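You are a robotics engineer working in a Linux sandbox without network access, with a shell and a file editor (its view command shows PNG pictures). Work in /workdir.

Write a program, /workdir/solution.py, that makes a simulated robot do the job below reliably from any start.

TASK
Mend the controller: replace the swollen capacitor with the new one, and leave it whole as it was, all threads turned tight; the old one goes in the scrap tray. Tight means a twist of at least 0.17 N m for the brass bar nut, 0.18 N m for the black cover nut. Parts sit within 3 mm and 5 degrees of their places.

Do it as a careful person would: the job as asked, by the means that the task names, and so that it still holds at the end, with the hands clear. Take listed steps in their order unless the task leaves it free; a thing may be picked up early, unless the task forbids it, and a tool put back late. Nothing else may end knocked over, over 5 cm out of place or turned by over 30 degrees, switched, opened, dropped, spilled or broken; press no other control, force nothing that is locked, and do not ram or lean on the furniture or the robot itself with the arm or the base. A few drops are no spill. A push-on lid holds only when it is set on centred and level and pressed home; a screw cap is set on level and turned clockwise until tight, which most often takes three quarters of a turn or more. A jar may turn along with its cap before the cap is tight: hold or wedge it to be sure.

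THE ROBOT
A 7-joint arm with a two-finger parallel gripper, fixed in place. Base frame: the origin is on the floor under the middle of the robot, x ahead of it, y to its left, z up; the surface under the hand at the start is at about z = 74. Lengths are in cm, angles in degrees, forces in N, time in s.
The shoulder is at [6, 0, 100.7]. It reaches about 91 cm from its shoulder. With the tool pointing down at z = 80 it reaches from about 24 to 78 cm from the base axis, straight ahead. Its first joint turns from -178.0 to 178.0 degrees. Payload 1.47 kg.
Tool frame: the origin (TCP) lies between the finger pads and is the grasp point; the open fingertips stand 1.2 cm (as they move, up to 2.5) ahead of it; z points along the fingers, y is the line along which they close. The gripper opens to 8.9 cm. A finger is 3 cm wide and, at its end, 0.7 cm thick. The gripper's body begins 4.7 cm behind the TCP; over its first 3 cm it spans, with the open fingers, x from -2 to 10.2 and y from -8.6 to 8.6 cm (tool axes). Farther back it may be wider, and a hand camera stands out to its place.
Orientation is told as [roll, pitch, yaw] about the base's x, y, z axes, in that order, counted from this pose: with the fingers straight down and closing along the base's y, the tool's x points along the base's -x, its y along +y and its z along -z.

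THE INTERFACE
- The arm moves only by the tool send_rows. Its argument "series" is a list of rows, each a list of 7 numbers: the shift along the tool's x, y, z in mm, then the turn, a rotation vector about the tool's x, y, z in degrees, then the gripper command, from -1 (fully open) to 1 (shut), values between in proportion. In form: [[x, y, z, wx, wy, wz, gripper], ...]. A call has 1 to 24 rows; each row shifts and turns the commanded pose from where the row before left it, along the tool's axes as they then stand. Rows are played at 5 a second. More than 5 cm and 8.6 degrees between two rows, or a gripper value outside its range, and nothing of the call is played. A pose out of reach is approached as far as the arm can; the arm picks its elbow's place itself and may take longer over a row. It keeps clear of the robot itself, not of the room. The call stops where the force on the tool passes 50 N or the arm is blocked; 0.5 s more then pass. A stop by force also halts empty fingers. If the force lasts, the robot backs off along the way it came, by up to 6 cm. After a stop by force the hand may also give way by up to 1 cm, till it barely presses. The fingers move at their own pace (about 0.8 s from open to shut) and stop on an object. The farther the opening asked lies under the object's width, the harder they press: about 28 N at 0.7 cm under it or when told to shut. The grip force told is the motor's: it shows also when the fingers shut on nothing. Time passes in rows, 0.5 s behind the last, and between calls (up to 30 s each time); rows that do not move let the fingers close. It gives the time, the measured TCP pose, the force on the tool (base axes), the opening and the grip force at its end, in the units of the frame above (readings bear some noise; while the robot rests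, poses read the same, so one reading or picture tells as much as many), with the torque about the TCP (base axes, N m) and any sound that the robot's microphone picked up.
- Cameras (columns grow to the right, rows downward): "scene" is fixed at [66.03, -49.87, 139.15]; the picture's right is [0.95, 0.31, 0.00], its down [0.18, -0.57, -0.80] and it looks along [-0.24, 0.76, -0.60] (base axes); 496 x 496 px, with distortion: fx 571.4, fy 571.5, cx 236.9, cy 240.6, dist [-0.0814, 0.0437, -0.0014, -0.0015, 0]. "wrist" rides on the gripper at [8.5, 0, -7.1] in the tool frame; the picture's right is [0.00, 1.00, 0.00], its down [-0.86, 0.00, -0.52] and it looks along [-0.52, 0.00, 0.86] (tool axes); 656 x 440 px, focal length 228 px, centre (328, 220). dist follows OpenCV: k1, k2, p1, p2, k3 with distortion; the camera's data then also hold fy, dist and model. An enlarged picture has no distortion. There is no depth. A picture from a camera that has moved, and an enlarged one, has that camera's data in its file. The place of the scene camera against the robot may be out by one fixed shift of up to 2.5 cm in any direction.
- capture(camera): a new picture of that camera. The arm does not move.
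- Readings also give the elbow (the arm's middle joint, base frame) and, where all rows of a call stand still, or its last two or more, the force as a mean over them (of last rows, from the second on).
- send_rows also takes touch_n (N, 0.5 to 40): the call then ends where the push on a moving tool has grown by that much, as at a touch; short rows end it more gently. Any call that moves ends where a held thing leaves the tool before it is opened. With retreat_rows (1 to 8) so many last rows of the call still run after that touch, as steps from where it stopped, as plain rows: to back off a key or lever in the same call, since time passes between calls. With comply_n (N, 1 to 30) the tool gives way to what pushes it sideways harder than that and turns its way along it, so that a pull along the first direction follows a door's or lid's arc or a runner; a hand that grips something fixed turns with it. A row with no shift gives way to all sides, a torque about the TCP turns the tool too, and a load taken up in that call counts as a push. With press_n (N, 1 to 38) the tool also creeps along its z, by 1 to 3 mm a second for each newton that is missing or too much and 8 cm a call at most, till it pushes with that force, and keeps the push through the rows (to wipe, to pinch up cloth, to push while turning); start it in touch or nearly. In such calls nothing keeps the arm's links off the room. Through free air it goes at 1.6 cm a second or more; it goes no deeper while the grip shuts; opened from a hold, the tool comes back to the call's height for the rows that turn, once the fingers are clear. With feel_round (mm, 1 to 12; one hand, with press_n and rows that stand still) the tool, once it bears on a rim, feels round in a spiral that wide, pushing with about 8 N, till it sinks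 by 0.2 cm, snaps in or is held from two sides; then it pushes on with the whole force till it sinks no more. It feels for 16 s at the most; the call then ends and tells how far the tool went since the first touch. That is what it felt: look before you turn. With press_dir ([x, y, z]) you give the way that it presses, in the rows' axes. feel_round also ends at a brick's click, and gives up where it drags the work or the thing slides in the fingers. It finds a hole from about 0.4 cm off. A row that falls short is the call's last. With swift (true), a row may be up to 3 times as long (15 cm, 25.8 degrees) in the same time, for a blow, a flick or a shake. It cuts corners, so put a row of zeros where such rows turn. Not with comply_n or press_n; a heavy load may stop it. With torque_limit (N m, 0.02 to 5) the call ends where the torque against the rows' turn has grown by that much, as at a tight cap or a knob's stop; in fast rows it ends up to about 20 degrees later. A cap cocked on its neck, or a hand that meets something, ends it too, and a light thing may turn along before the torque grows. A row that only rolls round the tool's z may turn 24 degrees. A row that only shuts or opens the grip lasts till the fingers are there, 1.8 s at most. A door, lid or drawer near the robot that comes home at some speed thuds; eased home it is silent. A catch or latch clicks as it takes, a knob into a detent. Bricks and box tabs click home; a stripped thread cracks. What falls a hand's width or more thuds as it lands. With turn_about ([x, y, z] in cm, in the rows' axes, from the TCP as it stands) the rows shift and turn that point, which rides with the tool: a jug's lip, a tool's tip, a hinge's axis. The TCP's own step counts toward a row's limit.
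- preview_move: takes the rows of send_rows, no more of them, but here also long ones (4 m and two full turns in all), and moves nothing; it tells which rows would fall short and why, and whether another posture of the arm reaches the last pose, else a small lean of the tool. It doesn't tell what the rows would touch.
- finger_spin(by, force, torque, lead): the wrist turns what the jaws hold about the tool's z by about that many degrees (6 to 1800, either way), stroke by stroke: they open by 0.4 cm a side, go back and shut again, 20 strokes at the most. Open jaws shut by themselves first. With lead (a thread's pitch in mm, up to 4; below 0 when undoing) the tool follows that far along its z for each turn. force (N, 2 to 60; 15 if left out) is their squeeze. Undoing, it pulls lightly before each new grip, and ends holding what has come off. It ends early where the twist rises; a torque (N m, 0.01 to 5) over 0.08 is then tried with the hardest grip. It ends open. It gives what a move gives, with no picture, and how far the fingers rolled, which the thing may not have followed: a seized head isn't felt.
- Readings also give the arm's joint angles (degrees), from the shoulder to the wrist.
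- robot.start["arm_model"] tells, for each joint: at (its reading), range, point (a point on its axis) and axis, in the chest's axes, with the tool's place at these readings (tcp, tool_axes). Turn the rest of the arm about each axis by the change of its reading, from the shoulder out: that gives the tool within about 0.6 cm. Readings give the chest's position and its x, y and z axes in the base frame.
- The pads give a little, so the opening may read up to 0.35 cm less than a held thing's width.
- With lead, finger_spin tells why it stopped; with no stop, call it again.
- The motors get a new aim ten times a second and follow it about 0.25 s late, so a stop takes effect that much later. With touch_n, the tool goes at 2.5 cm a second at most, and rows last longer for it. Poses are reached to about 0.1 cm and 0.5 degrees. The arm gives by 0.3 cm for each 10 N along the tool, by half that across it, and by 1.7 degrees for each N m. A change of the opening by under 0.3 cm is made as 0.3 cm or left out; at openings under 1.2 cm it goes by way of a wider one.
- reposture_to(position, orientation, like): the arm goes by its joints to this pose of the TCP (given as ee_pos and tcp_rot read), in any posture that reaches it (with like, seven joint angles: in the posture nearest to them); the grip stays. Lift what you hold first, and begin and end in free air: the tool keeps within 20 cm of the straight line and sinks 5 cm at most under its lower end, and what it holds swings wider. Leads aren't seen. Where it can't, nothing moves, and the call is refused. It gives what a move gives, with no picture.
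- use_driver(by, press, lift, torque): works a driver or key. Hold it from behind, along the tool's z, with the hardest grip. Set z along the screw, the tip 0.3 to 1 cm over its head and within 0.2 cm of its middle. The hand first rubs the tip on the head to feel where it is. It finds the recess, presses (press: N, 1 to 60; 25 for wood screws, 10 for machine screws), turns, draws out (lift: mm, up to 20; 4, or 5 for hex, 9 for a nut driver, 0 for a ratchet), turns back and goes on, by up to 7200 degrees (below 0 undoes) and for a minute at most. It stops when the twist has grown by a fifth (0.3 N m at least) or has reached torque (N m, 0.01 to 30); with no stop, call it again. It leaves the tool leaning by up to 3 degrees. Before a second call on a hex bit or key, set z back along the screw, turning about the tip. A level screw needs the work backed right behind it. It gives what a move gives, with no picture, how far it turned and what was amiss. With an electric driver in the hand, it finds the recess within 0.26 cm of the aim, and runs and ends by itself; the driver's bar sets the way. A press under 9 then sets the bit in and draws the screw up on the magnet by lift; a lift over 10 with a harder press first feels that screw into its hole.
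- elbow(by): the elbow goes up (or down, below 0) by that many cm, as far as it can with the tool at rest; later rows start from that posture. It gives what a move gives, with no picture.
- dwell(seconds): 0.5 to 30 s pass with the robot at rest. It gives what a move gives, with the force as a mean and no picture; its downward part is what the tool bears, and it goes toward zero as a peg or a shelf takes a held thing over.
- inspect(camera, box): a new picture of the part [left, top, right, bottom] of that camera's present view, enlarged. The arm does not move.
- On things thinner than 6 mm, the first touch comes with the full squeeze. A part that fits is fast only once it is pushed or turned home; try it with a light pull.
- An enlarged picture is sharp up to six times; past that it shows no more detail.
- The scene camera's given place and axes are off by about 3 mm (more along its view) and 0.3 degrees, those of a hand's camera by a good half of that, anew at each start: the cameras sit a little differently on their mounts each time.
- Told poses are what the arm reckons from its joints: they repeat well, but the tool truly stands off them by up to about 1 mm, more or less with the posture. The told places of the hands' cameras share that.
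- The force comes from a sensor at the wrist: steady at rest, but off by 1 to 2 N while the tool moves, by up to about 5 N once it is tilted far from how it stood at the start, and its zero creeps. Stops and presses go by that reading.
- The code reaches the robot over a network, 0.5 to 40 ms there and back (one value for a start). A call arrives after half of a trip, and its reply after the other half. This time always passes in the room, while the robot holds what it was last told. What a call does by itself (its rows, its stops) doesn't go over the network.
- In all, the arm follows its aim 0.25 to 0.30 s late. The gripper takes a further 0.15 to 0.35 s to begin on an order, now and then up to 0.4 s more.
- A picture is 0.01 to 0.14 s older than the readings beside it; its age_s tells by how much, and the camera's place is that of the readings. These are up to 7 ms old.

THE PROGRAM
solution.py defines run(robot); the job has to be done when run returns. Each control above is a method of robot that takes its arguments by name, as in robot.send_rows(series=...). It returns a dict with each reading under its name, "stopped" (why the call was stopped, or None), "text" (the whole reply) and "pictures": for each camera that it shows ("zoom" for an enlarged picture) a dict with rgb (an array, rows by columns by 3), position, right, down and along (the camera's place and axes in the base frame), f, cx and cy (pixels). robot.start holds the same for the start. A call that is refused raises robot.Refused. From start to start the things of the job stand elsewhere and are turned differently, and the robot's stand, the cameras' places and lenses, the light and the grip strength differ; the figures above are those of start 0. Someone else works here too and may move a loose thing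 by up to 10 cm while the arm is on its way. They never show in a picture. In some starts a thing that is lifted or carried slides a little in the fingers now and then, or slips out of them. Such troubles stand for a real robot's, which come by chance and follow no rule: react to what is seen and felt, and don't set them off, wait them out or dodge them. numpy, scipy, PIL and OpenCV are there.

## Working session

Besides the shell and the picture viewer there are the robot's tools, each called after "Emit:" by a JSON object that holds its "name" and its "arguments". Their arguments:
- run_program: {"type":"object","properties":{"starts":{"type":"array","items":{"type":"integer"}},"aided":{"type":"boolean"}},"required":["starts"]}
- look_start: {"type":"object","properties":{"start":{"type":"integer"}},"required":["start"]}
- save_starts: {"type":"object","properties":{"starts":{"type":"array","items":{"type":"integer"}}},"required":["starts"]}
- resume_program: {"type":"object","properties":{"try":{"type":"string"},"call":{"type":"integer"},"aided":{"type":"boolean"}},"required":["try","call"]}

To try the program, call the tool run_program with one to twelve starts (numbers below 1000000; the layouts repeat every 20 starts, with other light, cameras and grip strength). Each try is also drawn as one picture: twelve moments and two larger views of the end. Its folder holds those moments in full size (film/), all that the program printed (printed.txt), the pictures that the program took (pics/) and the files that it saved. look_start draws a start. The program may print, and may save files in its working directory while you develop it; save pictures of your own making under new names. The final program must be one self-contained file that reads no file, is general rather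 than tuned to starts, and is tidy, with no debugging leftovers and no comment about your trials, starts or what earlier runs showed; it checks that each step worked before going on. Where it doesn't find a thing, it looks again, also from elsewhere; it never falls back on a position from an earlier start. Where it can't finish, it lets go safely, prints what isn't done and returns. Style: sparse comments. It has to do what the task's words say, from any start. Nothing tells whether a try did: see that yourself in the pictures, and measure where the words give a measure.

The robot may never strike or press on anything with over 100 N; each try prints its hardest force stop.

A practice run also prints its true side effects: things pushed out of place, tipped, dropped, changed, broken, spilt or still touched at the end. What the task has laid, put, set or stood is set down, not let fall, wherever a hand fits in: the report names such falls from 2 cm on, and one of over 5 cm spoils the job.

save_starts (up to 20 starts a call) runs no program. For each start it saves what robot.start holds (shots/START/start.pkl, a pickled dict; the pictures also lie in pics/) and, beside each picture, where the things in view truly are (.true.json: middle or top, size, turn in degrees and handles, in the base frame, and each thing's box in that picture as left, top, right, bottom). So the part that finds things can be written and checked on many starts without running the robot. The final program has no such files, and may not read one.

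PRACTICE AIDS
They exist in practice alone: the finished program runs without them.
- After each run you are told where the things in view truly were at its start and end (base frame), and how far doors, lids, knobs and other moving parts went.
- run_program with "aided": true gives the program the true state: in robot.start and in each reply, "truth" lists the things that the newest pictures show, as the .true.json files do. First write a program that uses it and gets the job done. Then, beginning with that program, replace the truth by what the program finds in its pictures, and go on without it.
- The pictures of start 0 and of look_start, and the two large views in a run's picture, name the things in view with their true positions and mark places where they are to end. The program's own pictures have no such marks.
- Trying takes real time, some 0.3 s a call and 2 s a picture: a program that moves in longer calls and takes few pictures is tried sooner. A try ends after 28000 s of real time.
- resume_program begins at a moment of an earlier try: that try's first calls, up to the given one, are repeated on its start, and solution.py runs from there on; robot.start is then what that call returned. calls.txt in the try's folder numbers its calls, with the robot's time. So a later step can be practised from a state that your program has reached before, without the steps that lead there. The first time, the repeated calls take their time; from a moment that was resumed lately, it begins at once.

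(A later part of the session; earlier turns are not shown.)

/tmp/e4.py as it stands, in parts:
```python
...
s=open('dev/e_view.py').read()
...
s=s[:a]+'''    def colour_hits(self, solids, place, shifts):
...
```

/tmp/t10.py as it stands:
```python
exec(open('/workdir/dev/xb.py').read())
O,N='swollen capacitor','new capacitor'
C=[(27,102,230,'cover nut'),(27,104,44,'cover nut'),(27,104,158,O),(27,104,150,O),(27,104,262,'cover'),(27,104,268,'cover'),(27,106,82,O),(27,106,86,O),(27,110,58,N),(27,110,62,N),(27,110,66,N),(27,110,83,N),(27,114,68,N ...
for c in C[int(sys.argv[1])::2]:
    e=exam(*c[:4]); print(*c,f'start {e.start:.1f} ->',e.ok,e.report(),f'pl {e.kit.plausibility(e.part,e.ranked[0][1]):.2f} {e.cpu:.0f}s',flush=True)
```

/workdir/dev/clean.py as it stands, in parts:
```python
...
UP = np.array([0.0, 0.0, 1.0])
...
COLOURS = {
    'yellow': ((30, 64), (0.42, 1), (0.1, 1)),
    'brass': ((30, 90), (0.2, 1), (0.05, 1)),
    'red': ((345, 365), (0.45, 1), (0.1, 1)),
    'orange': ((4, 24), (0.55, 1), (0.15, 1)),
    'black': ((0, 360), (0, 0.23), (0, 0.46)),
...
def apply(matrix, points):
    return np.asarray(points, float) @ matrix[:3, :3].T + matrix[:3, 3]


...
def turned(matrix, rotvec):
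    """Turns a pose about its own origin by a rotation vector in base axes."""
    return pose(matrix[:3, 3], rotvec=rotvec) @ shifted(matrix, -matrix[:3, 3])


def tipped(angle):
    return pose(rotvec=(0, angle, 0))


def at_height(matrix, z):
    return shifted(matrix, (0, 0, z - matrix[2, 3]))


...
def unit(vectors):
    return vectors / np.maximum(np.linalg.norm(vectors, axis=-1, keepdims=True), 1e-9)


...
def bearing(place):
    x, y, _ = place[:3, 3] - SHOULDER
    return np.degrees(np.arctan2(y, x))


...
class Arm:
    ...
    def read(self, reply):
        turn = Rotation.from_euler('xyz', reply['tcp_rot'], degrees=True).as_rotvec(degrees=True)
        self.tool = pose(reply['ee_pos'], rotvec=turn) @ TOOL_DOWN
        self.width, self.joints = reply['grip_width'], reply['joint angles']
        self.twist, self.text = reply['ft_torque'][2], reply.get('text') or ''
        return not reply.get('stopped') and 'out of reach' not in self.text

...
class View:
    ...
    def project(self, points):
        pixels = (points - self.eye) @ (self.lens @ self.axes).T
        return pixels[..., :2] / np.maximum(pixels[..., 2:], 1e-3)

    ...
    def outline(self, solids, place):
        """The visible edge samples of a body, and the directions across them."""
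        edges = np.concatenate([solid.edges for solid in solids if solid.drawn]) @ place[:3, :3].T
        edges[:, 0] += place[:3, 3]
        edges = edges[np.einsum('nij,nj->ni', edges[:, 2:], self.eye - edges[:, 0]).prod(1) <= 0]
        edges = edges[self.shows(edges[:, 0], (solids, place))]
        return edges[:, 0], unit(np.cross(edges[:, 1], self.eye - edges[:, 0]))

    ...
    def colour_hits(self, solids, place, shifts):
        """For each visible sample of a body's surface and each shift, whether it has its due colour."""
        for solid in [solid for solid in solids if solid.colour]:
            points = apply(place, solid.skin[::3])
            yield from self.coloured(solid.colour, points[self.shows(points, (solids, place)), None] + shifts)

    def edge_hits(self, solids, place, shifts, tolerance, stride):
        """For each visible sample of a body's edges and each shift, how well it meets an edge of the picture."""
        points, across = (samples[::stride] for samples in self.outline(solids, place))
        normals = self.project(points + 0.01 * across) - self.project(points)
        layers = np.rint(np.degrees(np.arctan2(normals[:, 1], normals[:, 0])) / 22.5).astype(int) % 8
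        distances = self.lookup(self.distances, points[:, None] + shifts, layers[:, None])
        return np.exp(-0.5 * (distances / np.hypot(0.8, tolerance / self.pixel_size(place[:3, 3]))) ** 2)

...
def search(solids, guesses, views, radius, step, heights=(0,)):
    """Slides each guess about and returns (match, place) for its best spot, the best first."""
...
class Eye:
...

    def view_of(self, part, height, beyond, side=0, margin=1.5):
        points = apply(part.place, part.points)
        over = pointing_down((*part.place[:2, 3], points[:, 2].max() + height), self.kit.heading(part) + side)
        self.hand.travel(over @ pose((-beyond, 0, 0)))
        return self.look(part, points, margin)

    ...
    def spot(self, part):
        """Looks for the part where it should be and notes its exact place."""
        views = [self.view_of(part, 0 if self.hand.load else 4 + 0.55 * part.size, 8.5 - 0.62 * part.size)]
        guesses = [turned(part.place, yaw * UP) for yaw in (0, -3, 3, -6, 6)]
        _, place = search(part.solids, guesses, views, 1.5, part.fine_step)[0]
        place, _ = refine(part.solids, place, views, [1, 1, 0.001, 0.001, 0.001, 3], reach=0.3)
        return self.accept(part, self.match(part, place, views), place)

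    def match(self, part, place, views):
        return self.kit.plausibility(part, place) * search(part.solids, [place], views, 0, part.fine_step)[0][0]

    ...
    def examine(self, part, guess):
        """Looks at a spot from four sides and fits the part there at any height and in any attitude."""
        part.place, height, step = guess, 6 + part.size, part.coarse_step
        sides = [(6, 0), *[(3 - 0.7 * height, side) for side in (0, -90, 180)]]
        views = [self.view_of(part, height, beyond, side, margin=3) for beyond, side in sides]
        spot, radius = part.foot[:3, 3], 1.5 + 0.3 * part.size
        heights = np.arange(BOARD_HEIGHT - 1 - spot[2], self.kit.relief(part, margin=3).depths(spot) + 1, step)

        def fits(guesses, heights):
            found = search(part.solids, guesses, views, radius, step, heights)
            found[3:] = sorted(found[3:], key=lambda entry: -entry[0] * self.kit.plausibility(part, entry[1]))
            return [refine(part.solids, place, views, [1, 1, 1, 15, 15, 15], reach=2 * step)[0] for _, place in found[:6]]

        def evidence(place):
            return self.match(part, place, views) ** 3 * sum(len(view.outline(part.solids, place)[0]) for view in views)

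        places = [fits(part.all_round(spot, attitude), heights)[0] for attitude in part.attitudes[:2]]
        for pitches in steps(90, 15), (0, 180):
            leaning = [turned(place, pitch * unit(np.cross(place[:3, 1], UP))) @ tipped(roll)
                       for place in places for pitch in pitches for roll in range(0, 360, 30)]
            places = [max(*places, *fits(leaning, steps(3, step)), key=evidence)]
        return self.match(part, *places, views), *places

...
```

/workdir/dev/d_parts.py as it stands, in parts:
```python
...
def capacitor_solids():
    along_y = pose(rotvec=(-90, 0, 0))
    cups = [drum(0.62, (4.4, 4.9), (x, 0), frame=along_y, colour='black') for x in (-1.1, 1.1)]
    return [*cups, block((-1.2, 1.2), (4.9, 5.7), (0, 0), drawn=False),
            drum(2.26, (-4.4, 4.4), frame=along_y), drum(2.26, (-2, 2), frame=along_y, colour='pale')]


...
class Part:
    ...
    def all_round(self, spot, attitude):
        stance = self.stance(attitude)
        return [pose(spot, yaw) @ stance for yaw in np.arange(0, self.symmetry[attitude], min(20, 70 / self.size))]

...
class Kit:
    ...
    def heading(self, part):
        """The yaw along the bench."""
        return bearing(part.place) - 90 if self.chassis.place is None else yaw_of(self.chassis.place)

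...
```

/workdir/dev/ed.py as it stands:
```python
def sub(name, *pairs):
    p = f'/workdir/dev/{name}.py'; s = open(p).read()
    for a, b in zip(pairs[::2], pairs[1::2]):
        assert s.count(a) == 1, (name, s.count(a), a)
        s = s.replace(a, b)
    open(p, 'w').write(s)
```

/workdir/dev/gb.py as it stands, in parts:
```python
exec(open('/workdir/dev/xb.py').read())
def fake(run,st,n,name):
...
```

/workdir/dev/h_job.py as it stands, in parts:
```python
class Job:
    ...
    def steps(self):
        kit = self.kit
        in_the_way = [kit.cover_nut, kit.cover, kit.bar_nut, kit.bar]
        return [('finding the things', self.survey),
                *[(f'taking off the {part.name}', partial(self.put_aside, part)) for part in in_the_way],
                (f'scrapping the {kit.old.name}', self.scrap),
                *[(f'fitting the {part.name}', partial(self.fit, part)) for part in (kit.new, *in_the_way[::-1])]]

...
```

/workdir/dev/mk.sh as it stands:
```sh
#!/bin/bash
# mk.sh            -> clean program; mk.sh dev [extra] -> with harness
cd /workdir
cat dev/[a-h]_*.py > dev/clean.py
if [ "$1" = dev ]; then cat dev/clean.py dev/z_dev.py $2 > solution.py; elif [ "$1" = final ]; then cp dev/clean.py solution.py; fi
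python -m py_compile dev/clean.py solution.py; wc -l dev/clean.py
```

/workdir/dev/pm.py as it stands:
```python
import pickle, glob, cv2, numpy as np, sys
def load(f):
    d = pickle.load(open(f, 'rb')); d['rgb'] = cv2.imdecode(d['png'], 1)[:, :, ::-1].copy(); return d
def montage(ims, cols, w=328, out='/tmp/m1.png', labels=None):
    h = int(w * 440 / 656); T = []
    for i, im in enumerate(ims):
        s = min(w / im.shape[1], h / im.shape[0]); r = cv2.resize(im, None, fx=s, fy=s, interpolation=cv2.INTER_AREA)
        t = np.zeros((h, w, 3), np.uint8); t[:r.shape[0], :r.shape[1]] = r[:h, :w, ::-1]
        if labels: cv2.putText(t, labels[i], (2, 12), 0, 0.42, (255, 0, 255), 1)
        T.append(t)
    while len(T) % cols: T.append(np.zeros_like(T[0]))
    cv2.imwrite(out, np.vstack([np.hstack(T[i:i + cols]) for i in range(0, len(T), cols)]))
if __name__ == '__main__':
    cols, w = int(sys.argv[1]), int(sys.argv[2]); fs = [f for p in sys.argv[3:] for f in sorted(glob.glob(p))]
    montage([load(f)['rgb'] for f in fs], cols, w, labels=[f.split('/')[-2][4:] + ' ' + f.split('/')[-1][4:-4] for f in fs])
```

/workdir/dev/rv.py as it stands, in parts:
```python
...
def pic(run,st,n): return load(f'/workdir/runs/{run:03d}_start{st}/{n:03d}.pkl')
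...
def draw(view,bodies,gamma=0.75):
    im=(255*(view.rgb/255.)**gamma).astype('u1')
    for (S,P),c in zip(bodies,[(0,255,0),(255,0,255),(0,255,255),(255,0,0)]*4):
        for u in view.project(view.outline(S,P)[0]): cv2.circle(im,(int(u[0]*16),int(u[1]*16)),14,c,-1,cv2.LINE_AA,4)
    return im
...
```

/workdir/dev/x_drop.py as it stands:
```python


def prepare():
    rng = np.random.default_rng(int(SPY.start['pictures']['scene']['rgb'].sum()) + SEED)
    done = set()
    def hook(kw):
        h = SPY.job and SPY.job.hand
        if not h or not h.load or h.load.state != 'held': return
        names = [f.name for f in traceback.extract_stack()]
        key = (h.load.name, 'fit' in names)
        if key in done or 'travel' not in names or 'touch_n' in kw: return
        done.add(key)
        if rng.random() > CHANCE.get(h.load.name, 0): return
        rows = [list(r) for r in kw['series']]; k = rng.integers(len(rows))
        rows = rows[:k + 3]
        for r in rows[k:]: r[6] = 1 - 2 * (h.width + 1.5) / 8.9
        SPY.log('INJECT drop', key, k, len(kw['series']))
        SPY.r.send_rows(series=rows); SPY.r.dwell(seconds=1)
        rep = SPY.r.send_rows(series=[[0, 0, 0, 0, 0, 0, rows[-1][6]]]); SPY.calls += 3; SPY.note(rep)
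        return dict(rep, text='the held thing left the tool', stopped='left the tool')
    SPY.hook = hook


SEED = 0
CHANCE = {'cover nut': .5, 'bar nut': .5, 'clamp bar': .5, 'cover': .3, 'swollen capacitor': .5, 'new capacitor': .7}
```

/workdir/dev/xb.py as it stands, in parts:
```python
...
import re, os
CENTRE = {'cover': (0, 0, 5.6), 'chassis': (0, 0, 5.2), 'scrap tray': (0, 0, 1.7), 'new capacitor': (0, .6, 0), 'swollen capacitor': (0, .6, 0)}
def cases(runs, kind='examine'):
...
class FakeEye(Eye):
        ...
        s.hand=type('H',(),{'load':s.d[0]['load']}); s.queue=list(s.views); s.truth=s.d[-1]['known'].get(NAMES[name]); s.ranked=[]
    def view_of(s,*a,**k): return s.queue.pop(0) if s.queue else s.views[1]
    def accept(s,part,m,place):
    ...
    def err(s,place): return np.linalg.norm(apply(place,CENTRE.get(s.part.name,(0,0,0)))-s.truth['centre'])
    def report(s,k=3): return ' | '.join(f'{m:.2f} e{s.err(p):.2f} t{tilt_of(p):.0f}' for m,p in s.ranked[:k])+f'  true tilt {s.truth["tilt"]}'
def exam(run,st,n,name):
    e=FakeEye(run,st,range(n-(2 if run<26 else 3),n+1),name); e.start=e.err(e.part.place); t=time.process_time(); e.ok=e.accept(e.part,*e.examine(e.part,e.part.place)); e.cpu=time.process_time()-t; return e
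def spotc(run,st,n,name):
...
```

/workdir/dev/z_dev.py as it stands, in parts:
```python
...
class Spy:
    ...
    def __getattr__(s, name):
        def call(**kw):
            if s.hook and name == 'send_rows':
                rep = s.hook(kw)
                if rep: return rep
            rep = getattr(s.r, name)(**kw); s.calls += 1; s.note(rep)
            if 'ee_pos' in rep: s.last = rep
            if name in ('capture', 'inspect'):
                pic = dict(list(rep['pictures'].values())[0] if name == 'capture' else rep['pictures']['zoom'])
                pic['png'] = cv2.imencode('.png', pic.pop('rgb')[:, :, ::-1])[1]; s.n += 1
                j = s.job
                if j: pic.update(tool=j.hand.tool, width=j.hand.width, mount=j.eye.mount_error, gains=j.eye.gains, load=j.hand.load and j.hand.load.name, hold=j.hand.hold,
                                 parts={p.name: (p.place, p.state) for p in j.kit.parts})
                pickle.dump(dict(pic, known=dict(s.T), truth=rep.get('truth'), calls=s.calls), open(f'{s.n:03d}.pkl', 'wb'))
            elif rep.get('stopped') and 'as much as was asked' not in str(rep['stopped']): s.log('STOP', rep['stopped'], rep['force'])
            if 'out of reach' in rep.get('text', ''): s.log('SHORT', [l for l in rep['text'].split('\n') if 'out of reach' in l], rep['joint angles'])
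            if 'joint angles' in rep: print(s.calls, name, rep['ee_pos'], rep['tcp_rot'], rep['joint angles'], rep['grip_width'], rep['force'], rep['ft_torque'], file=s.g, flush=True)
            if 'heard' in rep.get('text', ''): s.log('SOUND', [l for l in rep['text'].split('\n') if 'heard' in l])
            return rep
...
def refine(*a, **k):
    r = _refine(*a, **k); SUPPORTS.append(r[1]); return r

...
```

```bash
cd /workdir; export OMP_NUM_THREADS=1; python - <<'E'
exec(open('dev/ed.py').read())
sub('xb', """        c=int(re.search(r'p(\\d+) calibrate',log).group(1))
        s.gains=155/np.percentile(pic(run,st,c)['rgb'],60,axis=(0,1)) if ns[0]>c else 1.0
""", """        c=re.search(r'p(\\d+) calibrate',log); c=int(c.group(1)) if c else 999
        s.gains=s.d[0]['gains'] if 'gains' in s.d[0] else 155/np.percentile(pic(run,st,c)['rgb'],60,axis=(0,1)) if ns[0]>c else 1.0
""")
sub('z_dev', "mount=j.eye.mount_error,", "mount=j.eye.mount_error, gains=j.eye.gains,")
E
cat > /tmp/t13.py <<'E'
exec(open('/workdir/dev/xb.py').read())
O,N='swollen capacitor','new capacitor'
C=[(27,107,72,N),(27,110,50,O),(27,106,86,O),(27,110,83,N),(31,200,16,N),(27,102,96,O),(27,102,125,N),(30,200,20,N)]
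for c in C[int(sys.argv[1])::2]:
    e=exam(*c); P=e.ranked[0][1]; part=e.part
    pickle.dump(P,open(f'/tmp/P_{c[0]}_{c[1]}_{c[2]}.pkl','wb'))
    print(c,e.report())
    for pitch in 0,180:
        out=[]
        for roll in range(0,180,15):
            Q=turned(P,pitch*unit(np.cross(P[:3,1],UP)))@tipped(roll)
            m=e.match(part,Q,e.views); n=sum(len(v.outline(part.solids,Q)[0]) for v in e.views)
            out.append(f'{m:.2f}/{m**3*n:.0f}')
        print('   ',pitch,f'e{e.err(Q):.1f}',*out,flush=True)
E
python /tmp/t13.py 0 > /tmp/x0.txt 2>&1 & python /tmp/t13.py 1 > /tmp/x1.txt 2>&1; wait; cat /tmp/x0.txt /tmp/x1.txt; python dev/rv.py 31 200:13,14,15,16
```

```text
(27, 107, 72, 'new capacitor') 0.79 e1.26 t40  true tilt 77
    0 e1.3 0.79/475 0.77/447 0.77/435 0.78/460 0.77/444 0.78/462 0.76/434 0.77/445 0.77/444 0.76/429 0.78/451 0.77/449
    180 e0.1 0.74/445 0.71/396 0.71/384 0.70/377 0.69/358 0.67/325 0.68/334 0.69/354 0.70/362 0.73/412 0.75/456 0.72/407
(27, 106, 86, 'swollen capacitor') 0.79 e1.15 t80  true tilt 59
    0 e1.2 0.79/437 0.74/355 0.74/359 0.77/415 0.75/371 0.77/407 0.75/371 0.74/361 0.76/385 0.73/347 0.75/377 0.76/392
    180 e0.2 0.56/200 0.56/199 0.62/265 0.64/299 0.64/299 0.62/271 0.59/230 0.57/206 0.55/193 0.54/181 0.56/202 0.55/189
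(31, 200, 16, 'new capacitor') 0.81 e0.06 t179  true tilt 90
    0 e0.1 0.81/525 0.78/471 0.75/410 0.72/364 0.72/365 0.71/352 0.69/318 0.72/368 0.73/380 0.75/405 0.78/475 0.80/512
    180 e1.2 0.79/450 0.79/456 0.80/459 0.81/481 0.80/454 0.80/455 0.81/477 0.79/444 0.80/449 0.77/419 0.78/432 0.78/435
(27, 102, 125, 'new capacitor') 0.80 e0.11 t31  true tilt 90
    0 e0.1 0.80/416 0.78/382 0.76/355 0.78/384 0.76/350 0.77/374 0.74/326 0.77/356 0.73/316 0.74/322 0.77/368 0.76/359
    180 e1.1 0.50/91 0.50/92 0.50/93 0.50/91 0.51/95 0.51/95 0.49/88 0.51/94 0.50/92 0.50/92 0.50/92 0.52/101
(27, 110, 50, 'swollen capacitor') 0.66 e1.20 t101  true tilt 90
    0 e1.2 0.66/274 0.67/282 0.63/237 0.65/260 0.60/213 0.59/200 0.60/204 0.61/223 0.62/237 0.60/214 0.64/257 0.66/269
    180 e0.2 0.62/235 0.62/230 0.62/233 0.63/249 0.59/204 0.61/224 0.62/231 0.61/219 0.62/233 0.63/246 0.61/218 0.65/261
(27, 110, 83, 'new capacitor') 0.87 e1.36 t95  true tilt 13
    0 e1.4 0.87/527 0.87/521 0.88/545 0.87/522 0.87/526 0.86/513 0.87/526 0.87/531 0.87/526 0.87/524 0.88/537 0.86/510
    180 e0.2 0.60/256 0.57/215 0.56/203 0.53/166 0.56/198 0.55/187 0.58/214 0.59/235 0.70/396 0.83/643 0.78/553 0.67/347
(27, 102, 96, 'swollen capacitor') 0.71 e1.19 t89  true tilt 79
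    0 e1.2 0.71/338 0.67/283 0.67/288 0.66/285 0.66/278 0.66/275 0.66/274 0.66/271 0.66/280 0.65/268 0.68/303 0.68/298
    180 e0.1 0.58/204 0.59/226 0.58/205 0.57/197 0.59/225 0.62/253 0.63/272 0.63/270 0.62/252 0.62/245 0.60/225 0.56/189
(30, 200, 20, 'new capacitor') 0.83 e0.09 t0  true tilt 90
    0 e0.1 0.83/568 0.81/522 0.76/435 0.74/404 0.74/394 0.74/397 0.73/376 0.73/372 0.74/394 0.74/406 0.77/455 0.82/532
    180 e1.3 0.69/332 0.69/326 0.69/327 0.69/329 0.69/327 0.70/334 0.70/330 0.69/320 0.69/327 0.68/320 0.69/329 0.70/342
```

View /tmp/m1.png

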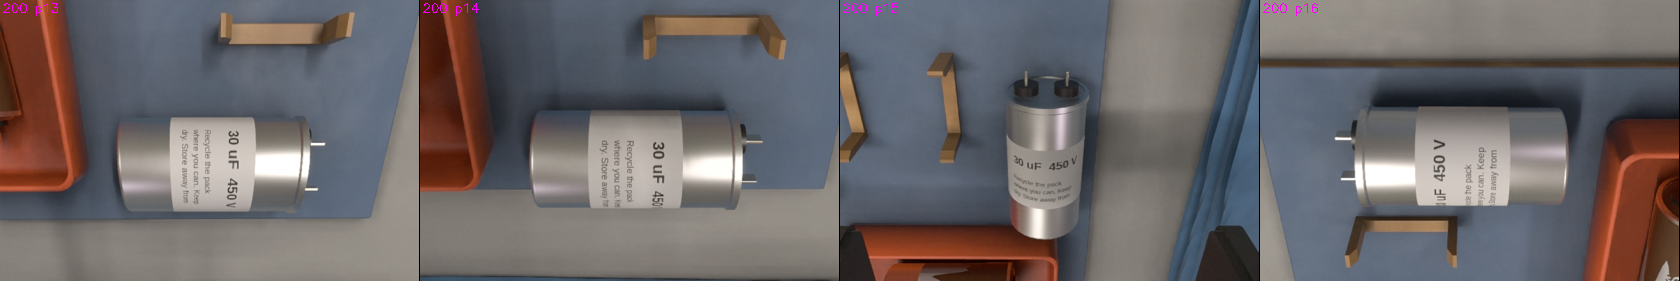

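```bash
cd /workdir && export OMP_NUM_THREADS=1; cat > /tmp/t14.py <<'E'
exec(open('/workdir/dev/xb.py').read())
O,N='swollen capacitor','new capacitor'
C=[((27,107,72,N),180,150),((27,110,50,O),180,165),((27,106,86,O),180,50),((27,110,83,N),180,138),((31,200,16,N),0,0),((27,102,96,O),180,95),((27,102,125,N),0,0),((30,200,20,N),0,0)]
ims=[]
for c,pitch,roll in C:
    e=FakeEye(c[0],c[1],range(c[2]-3,c[2]+1),c[3]); part=e.part
    P=pickle.load(open(f'/tmp/P_{c[0]}_{c[1]}_{c[2]}.pkl','rb'))
    Q=turned(P,pitch*unit(np.cross(P[:3,1],UP)))@tipped(roll)
    v=max(e.views,key=lambda v: unit(v.eye-Q[:3,3])@Q[:3,1]); Z=np.zeros((1,3))
    print(c,'edges',v.edge_hits(part.solids[:2],Q,Z,0.6*part.fine_step,1).mean().round(2),'colour',np.mean(list(v.colour_hits(part.solids[:2],Q,Z))).round(2))
    u=v.project(apply(Q,(0,4.6,0))).astype(int)
    def crop(im): return cv2.resize(np.pad(im,((100,100),(100,100),(0,0)))[u[1]+40:u[1]+160,u[0]+10:u[0]+190],None,fx=3,fy=3,interpolation=cv2.INTER_CUBIC)
    ims+=[crop(draw(v,[])),crop(draw(v,[(part.solids,Q)]))]
montage(ims,4,420)
E
python /tmp/t14.py
```

```text
(27, 107, 72, 'new capacitor') edges 0.61 colour 0.35
(27, 110, 50, 'swollen capacitor') edges 0.34 colour 0.21
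(27, 106, 86, 'swollen capacitor') edges 0.56 colour 0.69
(27, 110, 83, 'new capacitor') edges 0.81 colour 1.0
(31, 200, 16, 'new capacitor') edges 0.86 colour 0.57
(27, 102, 96, 'swollen capacitor') edges 0.53 colour 0.43
(27, 102, 125, 'new capacitor') edges 0.69 colour 0.62
(30, 200, 20, 'new capacitor') edges 0.83 colour 0.43
```

View /tmp/m1.png

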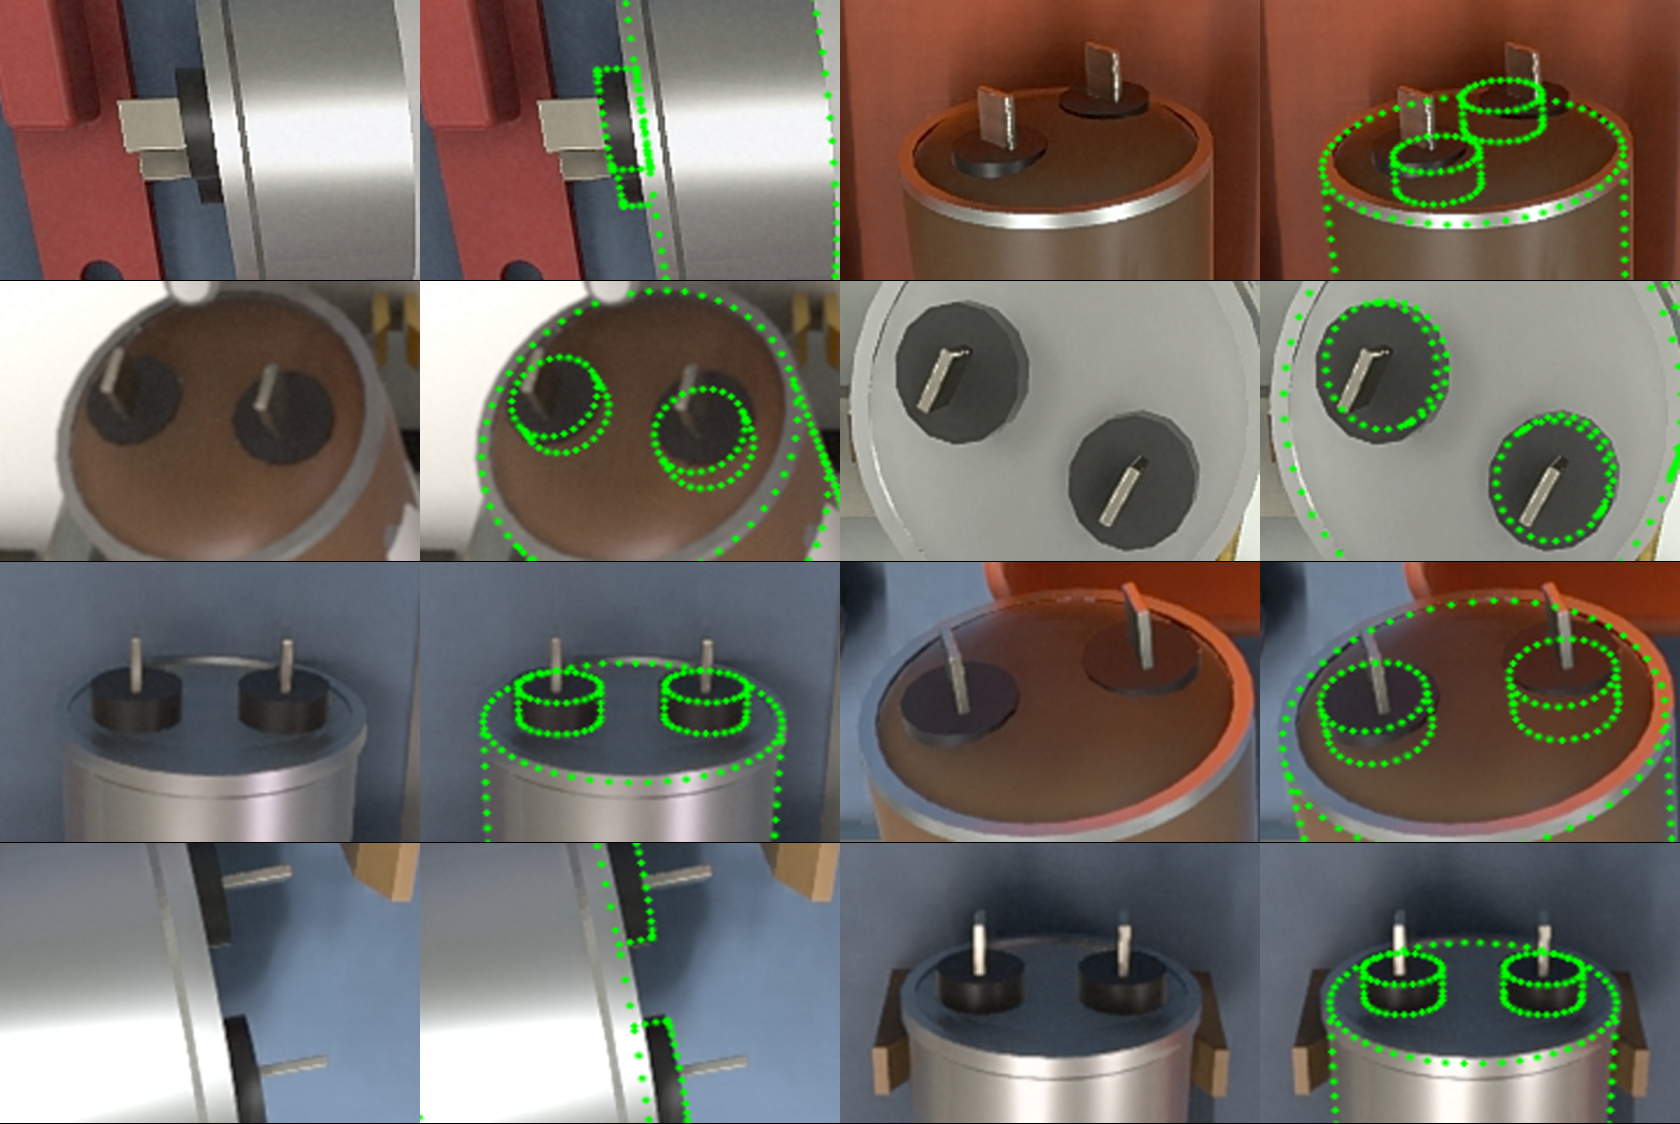

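```bash
cd /workdir && export OMP_NUM_THREADS=1; cat > /tmp/t15.py <<'E'
exec(open('/workdir/dev/xb.py').read())
COLOURS['dark']=((0,360),(0,1),(0,0.33)); COLOURS['dark2']=((0,360),(0,0.5),(0,0.4))
O,N='swollen capacitor','new capacitor'
C=[((27,107,72,N),180,150),((27,110,50,O),180,175),((27,106,86,O),180,50),((27,110,83,N),180,138),((31,200,16,N),0,0),((27,102,96,O),180,95),((27,102,125,N),0,0),((30,200,20,N),0,0)]
for c,pitch,roll in C:
    e=FakeEye(c[0],c[1],range(c[2]-3,c[2]+1),c[3]); part=e.part
    P=pickle.load(open(f'/tmp/P_{c[0]}_{c[1]}_{c[2]}.pkl','rb'))
    P=turned(P,pitch*unit(np.cross(P[:3,1],UP)))@tipped(roll)
    out=[]
    for col in 'black','dark','dark2',None:
        for s in part.solids[:2]: s.colour=col
        def ev(p,r):
            Q=turned(P,p*unit(np.cross(P[:3,1],UP)))@tipped(r)
            m=e.match(part,Q,e.views); n=sum(len(v.outline(part.solids,Q)[0]) for v in e.views); return np.array([m**3*n,m**2*n])
        t=ev(0,0); out.append(f'{col} roll {t/np.max([ev(0,r) for r in range(30,160,30)],0)} flip {t/np.max([ev(180,r) for r in range(0,180,30)],0)}')
    print(c[1:],*out,sep=' | ',flush=True)
E
python /tmp/t15.py
```

```text
(107, 72, 'new capacitor') | black roll [1.08 1.05] flip [0.98 1.02] | dark roll [1.19 1.12] flip [1.21 1.18] | dark2 roll [1.1  1.06] flip [1.18 1.16] | None roll [1.12 1.07] flip [1.19 1.16]
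(110, 50, 'swollen capacitor') | black roll [0.88 0.92] flip [0.83 0.88] | dark roll [0.83 0.89] flip [0.88 0.93] | dark2 roll [0.84 0.89] flip [0.85 0.9 ] | None roll [0.83 0.89] flip [0.86 0.91]
(106, 86, 'swollen capacitor') | black roll [1.21 1.14] flip [0.71 0.86] | dark roll [1.19 1.12] flip [0.85 0.98] | dark2 roll [1.17 1.11] flip [0.88 1.  ] | None roll [1.14 1.09] flip [0.86 0.98]
(110, 83, 'new capacitor') | black roll [2.38 1.77] flip [1.4  1.41] | dark roll [2.45 1.81] flip [1.27 1.33] | dark2 roll [2.5  1.84] flip [1.34 1.37] | None roll [1.93 1.54] flip [1.39 1.41]
(200, 16, 'new capacitor') | black roll [1.1  1.07] flip [1.1  1.11] | dark roll [1.21 1.14] flip [1.17 1.15] | dark2 roll [1.23 1.15] flip [1.21 1.17] | None roll [1.18 1.12] flip [1.17 1.15]
(102, 96, 'swollen capacitor') | black roll [1.07 1.05] flip [0.81 0.9 ] | dark roll [1.07 1.06] flip [1.09 1.1 ] | dark2 roll [1.03 1.02] flip [0.81 0.9 ] | None roll [1.01 1.01] flip [1.03 1.07]
(102, 125, 'new capacitor') | black roll [1.13 1.09] flip [4.37 2.76] | dark roll [1.11 1.07] flip [4.45 2.79] | dark2 roll [1.09 1.06] flip [4.45 2.79] | None roll [1.1  1.07] flip [4.36 2.75]
(200, 20, 'new capacitor') | black roll [1.25 1.16] flip [1.71 1.42] | dark roll [1.23 1.15] flip [1.51 1.31] | dark2 roll [1.19 1.12] flip [1.5 1.3] | None roll [1.26 1.16] flip [1.46 1.27]
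```

```bash
cd /workdir && export OMP_NUM_THREADS=1; cat > /tmp/e.py <<'E'
exec(open('dev/ed.py').read())
sub('d_parts', "(x, 0), frame=along_y, colour='black')", "(x, 0), frame=along_y)")
sub('g_eye', "def view_of(self, part, height, beyond, side=0, margin=1.5):", "def view_of(self, part, height, beyond, yaw, margin=1.5):",
"+ height), self.kit.heading(part) + side)", "+ height), yaw)",
'''        views = [self.view_of(part, 0 if self.hand.load else 4 + 0.55 * part.size, 8.5 - 0.62 * part.size)]
''', '''        height = 0 if self.hand.load else 4 + 0.55 * part.size
        views = [self.view_of(part, height, 8.5 - 0.62 * part.size, self.kit.heading(part))]
''', '''        """Looks at a spot from four sides and fits''', '''        """Looks at a spot from four sides and from above, and fits''',
'''        sides = [(6, 0), *[(3 - 0.7 * height, side) for side in (0, -90, 180)]]
        views = [self.view_of(part, height, beyond, side, margin=3) for beyond, side in sides]
''', '''        sides = [*[(3 - 0.7 * height, side) for side in (45, 135, -135, -45)], (6, -90)]
        views = [self.view_of(part, height, beyond, bearing(guess) + side, margin=3) for beyond, side in sides]
''', "def fits(guesses, heights):", "def fits(guesses, heights, count):",
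'''            return [refine(part.solids, place, views, [1, 1, 1, 15, 15, 15], reach=2 * step)[0] for _, place in found[:6]]
''', '''            return [refine(part.solids, place, views, [1, 1, 1, 15, 15, 15], reach=2 * step)[0]
                    for _, place in found[:count]]
''', "places = [fits(part.all_round(spot, attitude), heights)[0] for", "places = [fits(part.all_round(spot, attitude), heights, 1)[0] for",
"for pitches in steps(90, 15), (0, 180):", "for pitches, count in (steps(90, 15), 6), ((0, 180), 24):", "*fits(leaning, steps(3, step)),", "*fits(leaning, steps(3, step), count),")
sub('xb', "range(n-(2 if run<26 else 3),n+1)", "range(n-(2 if run<26 else 3 if run<32 else 4),n+1)", "else s.views[1]", "else s.views[0]")
E
python /tmp/e.py && dev/mk.sh; sed -i 's/^C=\[/C=[(31,200,16,N),(27,102,125,N),(30,200,20,N),/' /tmp/t10.py; python /tmp/t10.py 0 > /tmp/x0.txt 2>&1 & python /tmp/t10.py 1 > /tmp/x1.txt 2>&1; wait; cat /tmp/x0.txt /tmp/x1.txt | sort
```

```text
1182 dev/clean.py
27 102 125 new capacitor start 1.0 -> True 0.82 e0.10 t35  true tilt 90 pl 0.95 31s
27 102 230 cover nut start 0.2 -> True 0.66 e0.20 t180  true tilt 180 pl 1.00 18s
27 103 31 cover start 1.2 -> True 0.90 e0.07 t6  true tilt 7 pl 1.00 10s
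27 104 150 swollen capacitor start 2.5 -> True 0.66 e1.10 t58  true tilt 110 pl 1.00 31s
27 104 158 swollen capacitor start 4.7 -> False 0.43 e3.54 t84  true tilt 110 pl 0.92 32s
27 104 227 bar nut start 6.6 -> False 0.34 e7.03 t143  true tilt 90 pl 1.00 17s
27 104 262 cover start 2.0 -> True 0.88 e0.20 t12  true tilt 12 pl 1.00 10s
27 104 268 cover start 2.1 -> True 0.89 e0.21 t12  true tilt 12 pl 1.00 9s
27 104 44 cover nut start 0.1 -> True 0.67 e0.27 t180  true tilt 180 pl 1.00 19s
27 106 82 swollen capacitor start 4.7 -> False 0.27 e5.96 t61  true tilt 59 pl 0.89 29s
27 106 86 swollen capacitor start 2.4 -> True 0.78 e1.12 t85  true tilt 59 pl 1.00 33s
27 107 125 clamp bar start 1.2 -> True 0.94 e0.20 t148  true tilt 147 pl 1.00 13s
27 107 139 clamp bar start 0.3 -> True 0.83 e0.37 t108  true tilt 107 pl 1.00 13s
27 107 145 clamp bar start 0.9 -> True 0.92 e0.23 t108  true tilt 107 pl 1.00 13s
27 107 72 new capacitor start 1.2 -> True 0.81 e0.08 t111  true tilt 77 pl 1.00 33s
27 110 50 swollen capacitor start 1.2 -> True 0.74 e0.24 t41  true tilt 90 pl 1.00 30s
27 110 58 new capacitor start 8.1 -> False 0.30 e6.96 t114  true tilt 13 pl 0.97 31s
27 110 62 new capacitor start 5.0 -> True 0.73 e0.47 t85  true tilt 13 pl 1.00 31s
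27 110 66 new capacitor start 1.8 -> True 0.86 e0.20 t86  true tilt 13 pl 1.00 31s
27 110 83 new capacitor start 3.3 -> True 0.85 e0.17 t94  true tilt 13 pl 1.00 30s
27 114 68 new capacitor start 3.9 -> False 0.44 e3.66 t68  true tilt 40 pl 1.00 33s
27 114 72 new capacitor start 6.1 -> False 0.41 e3.06 t83  true tilt 40 pl 1.00 32s
30 200 20 new capacitor start 0.5 -> True 0.86 e0.08 t1  true tilt 90 pl 1.00 29s
31 200 16 new capacitor start 1.1 -> True 0.83 e0.05 t2  true tilt 90 pl 1.00 31s
```

```bash
cd /workdir && export OMP_NUM_THREADS=1; cat > /tmp/e.py <<'E'
exec(open('dev/ed.py').read())
sub('a_head', '''def at_height(''', '''def pitched(matrix, angle):
    """Raises the y axis of a pose by that angle."""
    return turned(matrix, angle * unit(np.cross(matrix[:3, 1], UP)))


def at_height(''')
sub('g_eye', '''        places = [fits(part.all_round(spot, attitude), heights, 1)[0] for attitude in part.attitudes[:2]]
        for pitches, count in (steps(90, 15), 6), ((0, 180), 24):
            leaning = [turned(place, pitch * unit(np.cross(place[:3, 1], UP))) @ tipped(roll)
''', '''        places = [fits([pitched(place, pitch) for place in part.all_round(spot, attitude)], heights, 1)[0]
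                  for pitch, attitude in zip((45, 0, 0), (0, *part.attitudes))]
        for pitches, count in (steps(45, 15), 6), ((0, 180), 24):
            leaning = [pitched(place, pitch) @ tipped(roll)
''')
E
python /tmp/e.py && dev/mk.sh; python /tmp/t10.py 0 > /tmp/x0.txt 2>&1 & python /tmp/t10.py 1 > /tmp/x1.txt 2>&1; wait; cat /tmp/x0.txt /tmp/x1.txt | sort
```

```text
1188 dev/clean.py
27 102 125 new capacitor start 1.0 -> True 0.82 e0.10 t28  true tilt 90 pl 0.95 31s
27 102 230 cover nut start 0.2 -> True 0.66 e0.20 t180  true tilt 180 pl 1.00 17s
27 103 31 cover start 1.2 -> True 0.90 e0.07 t6  true tilt 7 pl 1.00 15s
27 104 150 swollen capacitor start 2.5 -> True 0.66 e1.10 t58  true tilt 110 pl 1.00 33s
27 104 158 swollen capacitor start 4.7 -> False 0.26 e5.73 t175  true tilt 110 pl 0.57 33s
27 104 227 bar nut start 6.6 -> False 0.39 e6.93 t12  true tilt 90 pl 1.00 19s
27 104 262 cover start 2.0 -> True 0.88 e0.20 t12  true tilt 12 pl 1.00 13s
27 104 268 cover start 2.1 -> True 0.89 e0.21 t12  true tilt 12 pl 1.00 13s
27 104 44 cover nut start 0.1 -> True 0.66 e0.27 t180  true tilt 180 pl 1.00 19s
27 106 82 swollen capacitor start 4.7 -> True 0.77 e1.15 t79  true tilt 59 pl 1.00 33s
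27 106 86 swollen capacitor start 2.4 -> True 0.78 e1.12 t82  true tilt 59 pl 1.00 34s
27 107 125 clamp bar start 1.2 -> True 0.94 e0.20 t148  true tilt 147 pl 1.00 13s
27 107 139 clamp bar start 0.3 -> True 0.83 e0.37 t108  true tilt 107 pl 1.00 15s
27 107 145 clamp bar start 0.9 -> True 0.92 e0.23 t108  true tilt 107 pl 1.00 15s
27 107 72 new capacitor start 1.2 -> True 0.81 e0.08 t111  true tilt 77 pl 1.00 39s
27 110 50 swollen capacitor start 1.2 -> True 0.74 e0.24 t41  true tilt 90 pl 1.00 35s
27 110 58 new capacitor start 8.1 -> False 0.32 e6.75 t130  true tilt 13 pl 0.96 33s
27 110 62 new capacitor start 5.0 -> True 0.83 e0.17 t95  true tilt 13 pl 1.00 32s
27 110 66 new capacitor start 1.8 -> False 0.59 e0.56 t88  true tilt 13 pl 0.93 33s
27 110 83 new capacitor start 3.3 -> False 0.51 e4.50 t52  true tilt 13 pl 1.00 30s
27 114 68 new capacitor start 3.9 -> True 0.86 e0.21 t60  true tilt 40 pl 1.00 33s
27 114 72 new capacitor start 6.1 -> True 0.86 e0.24 t59  true tilt 40 pl 1.00 36s
30 200 20 new capacitor start 0.5 -> True 0.86 e0.08 t1  true tilt 90 pl 1.00 32s
31 200 16 new capacitor start 1.1 -> True 0.83 e0.05 t2  true tilt 90 pl 1.00 32s
```

```bash
cd /workdir && sed -i 's/(steps(45, 15), 6)/(steps(60, 15), 6)/' dev/g_eye.py && sed -i "s/^SEED = 0/SEED = 1/; s/^CHANCE = .*/CHANCE = {'cover nut': .35, 'bar nut': .35, 'clamp bar': .4, 'cover': .3, 'swollen capacitor': .4, 'new capacitor': .7}/" dev/x_drop.py && dev/mk.sh dev dev/x_drop.py
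```

```text
1188 dev/clean.py
```

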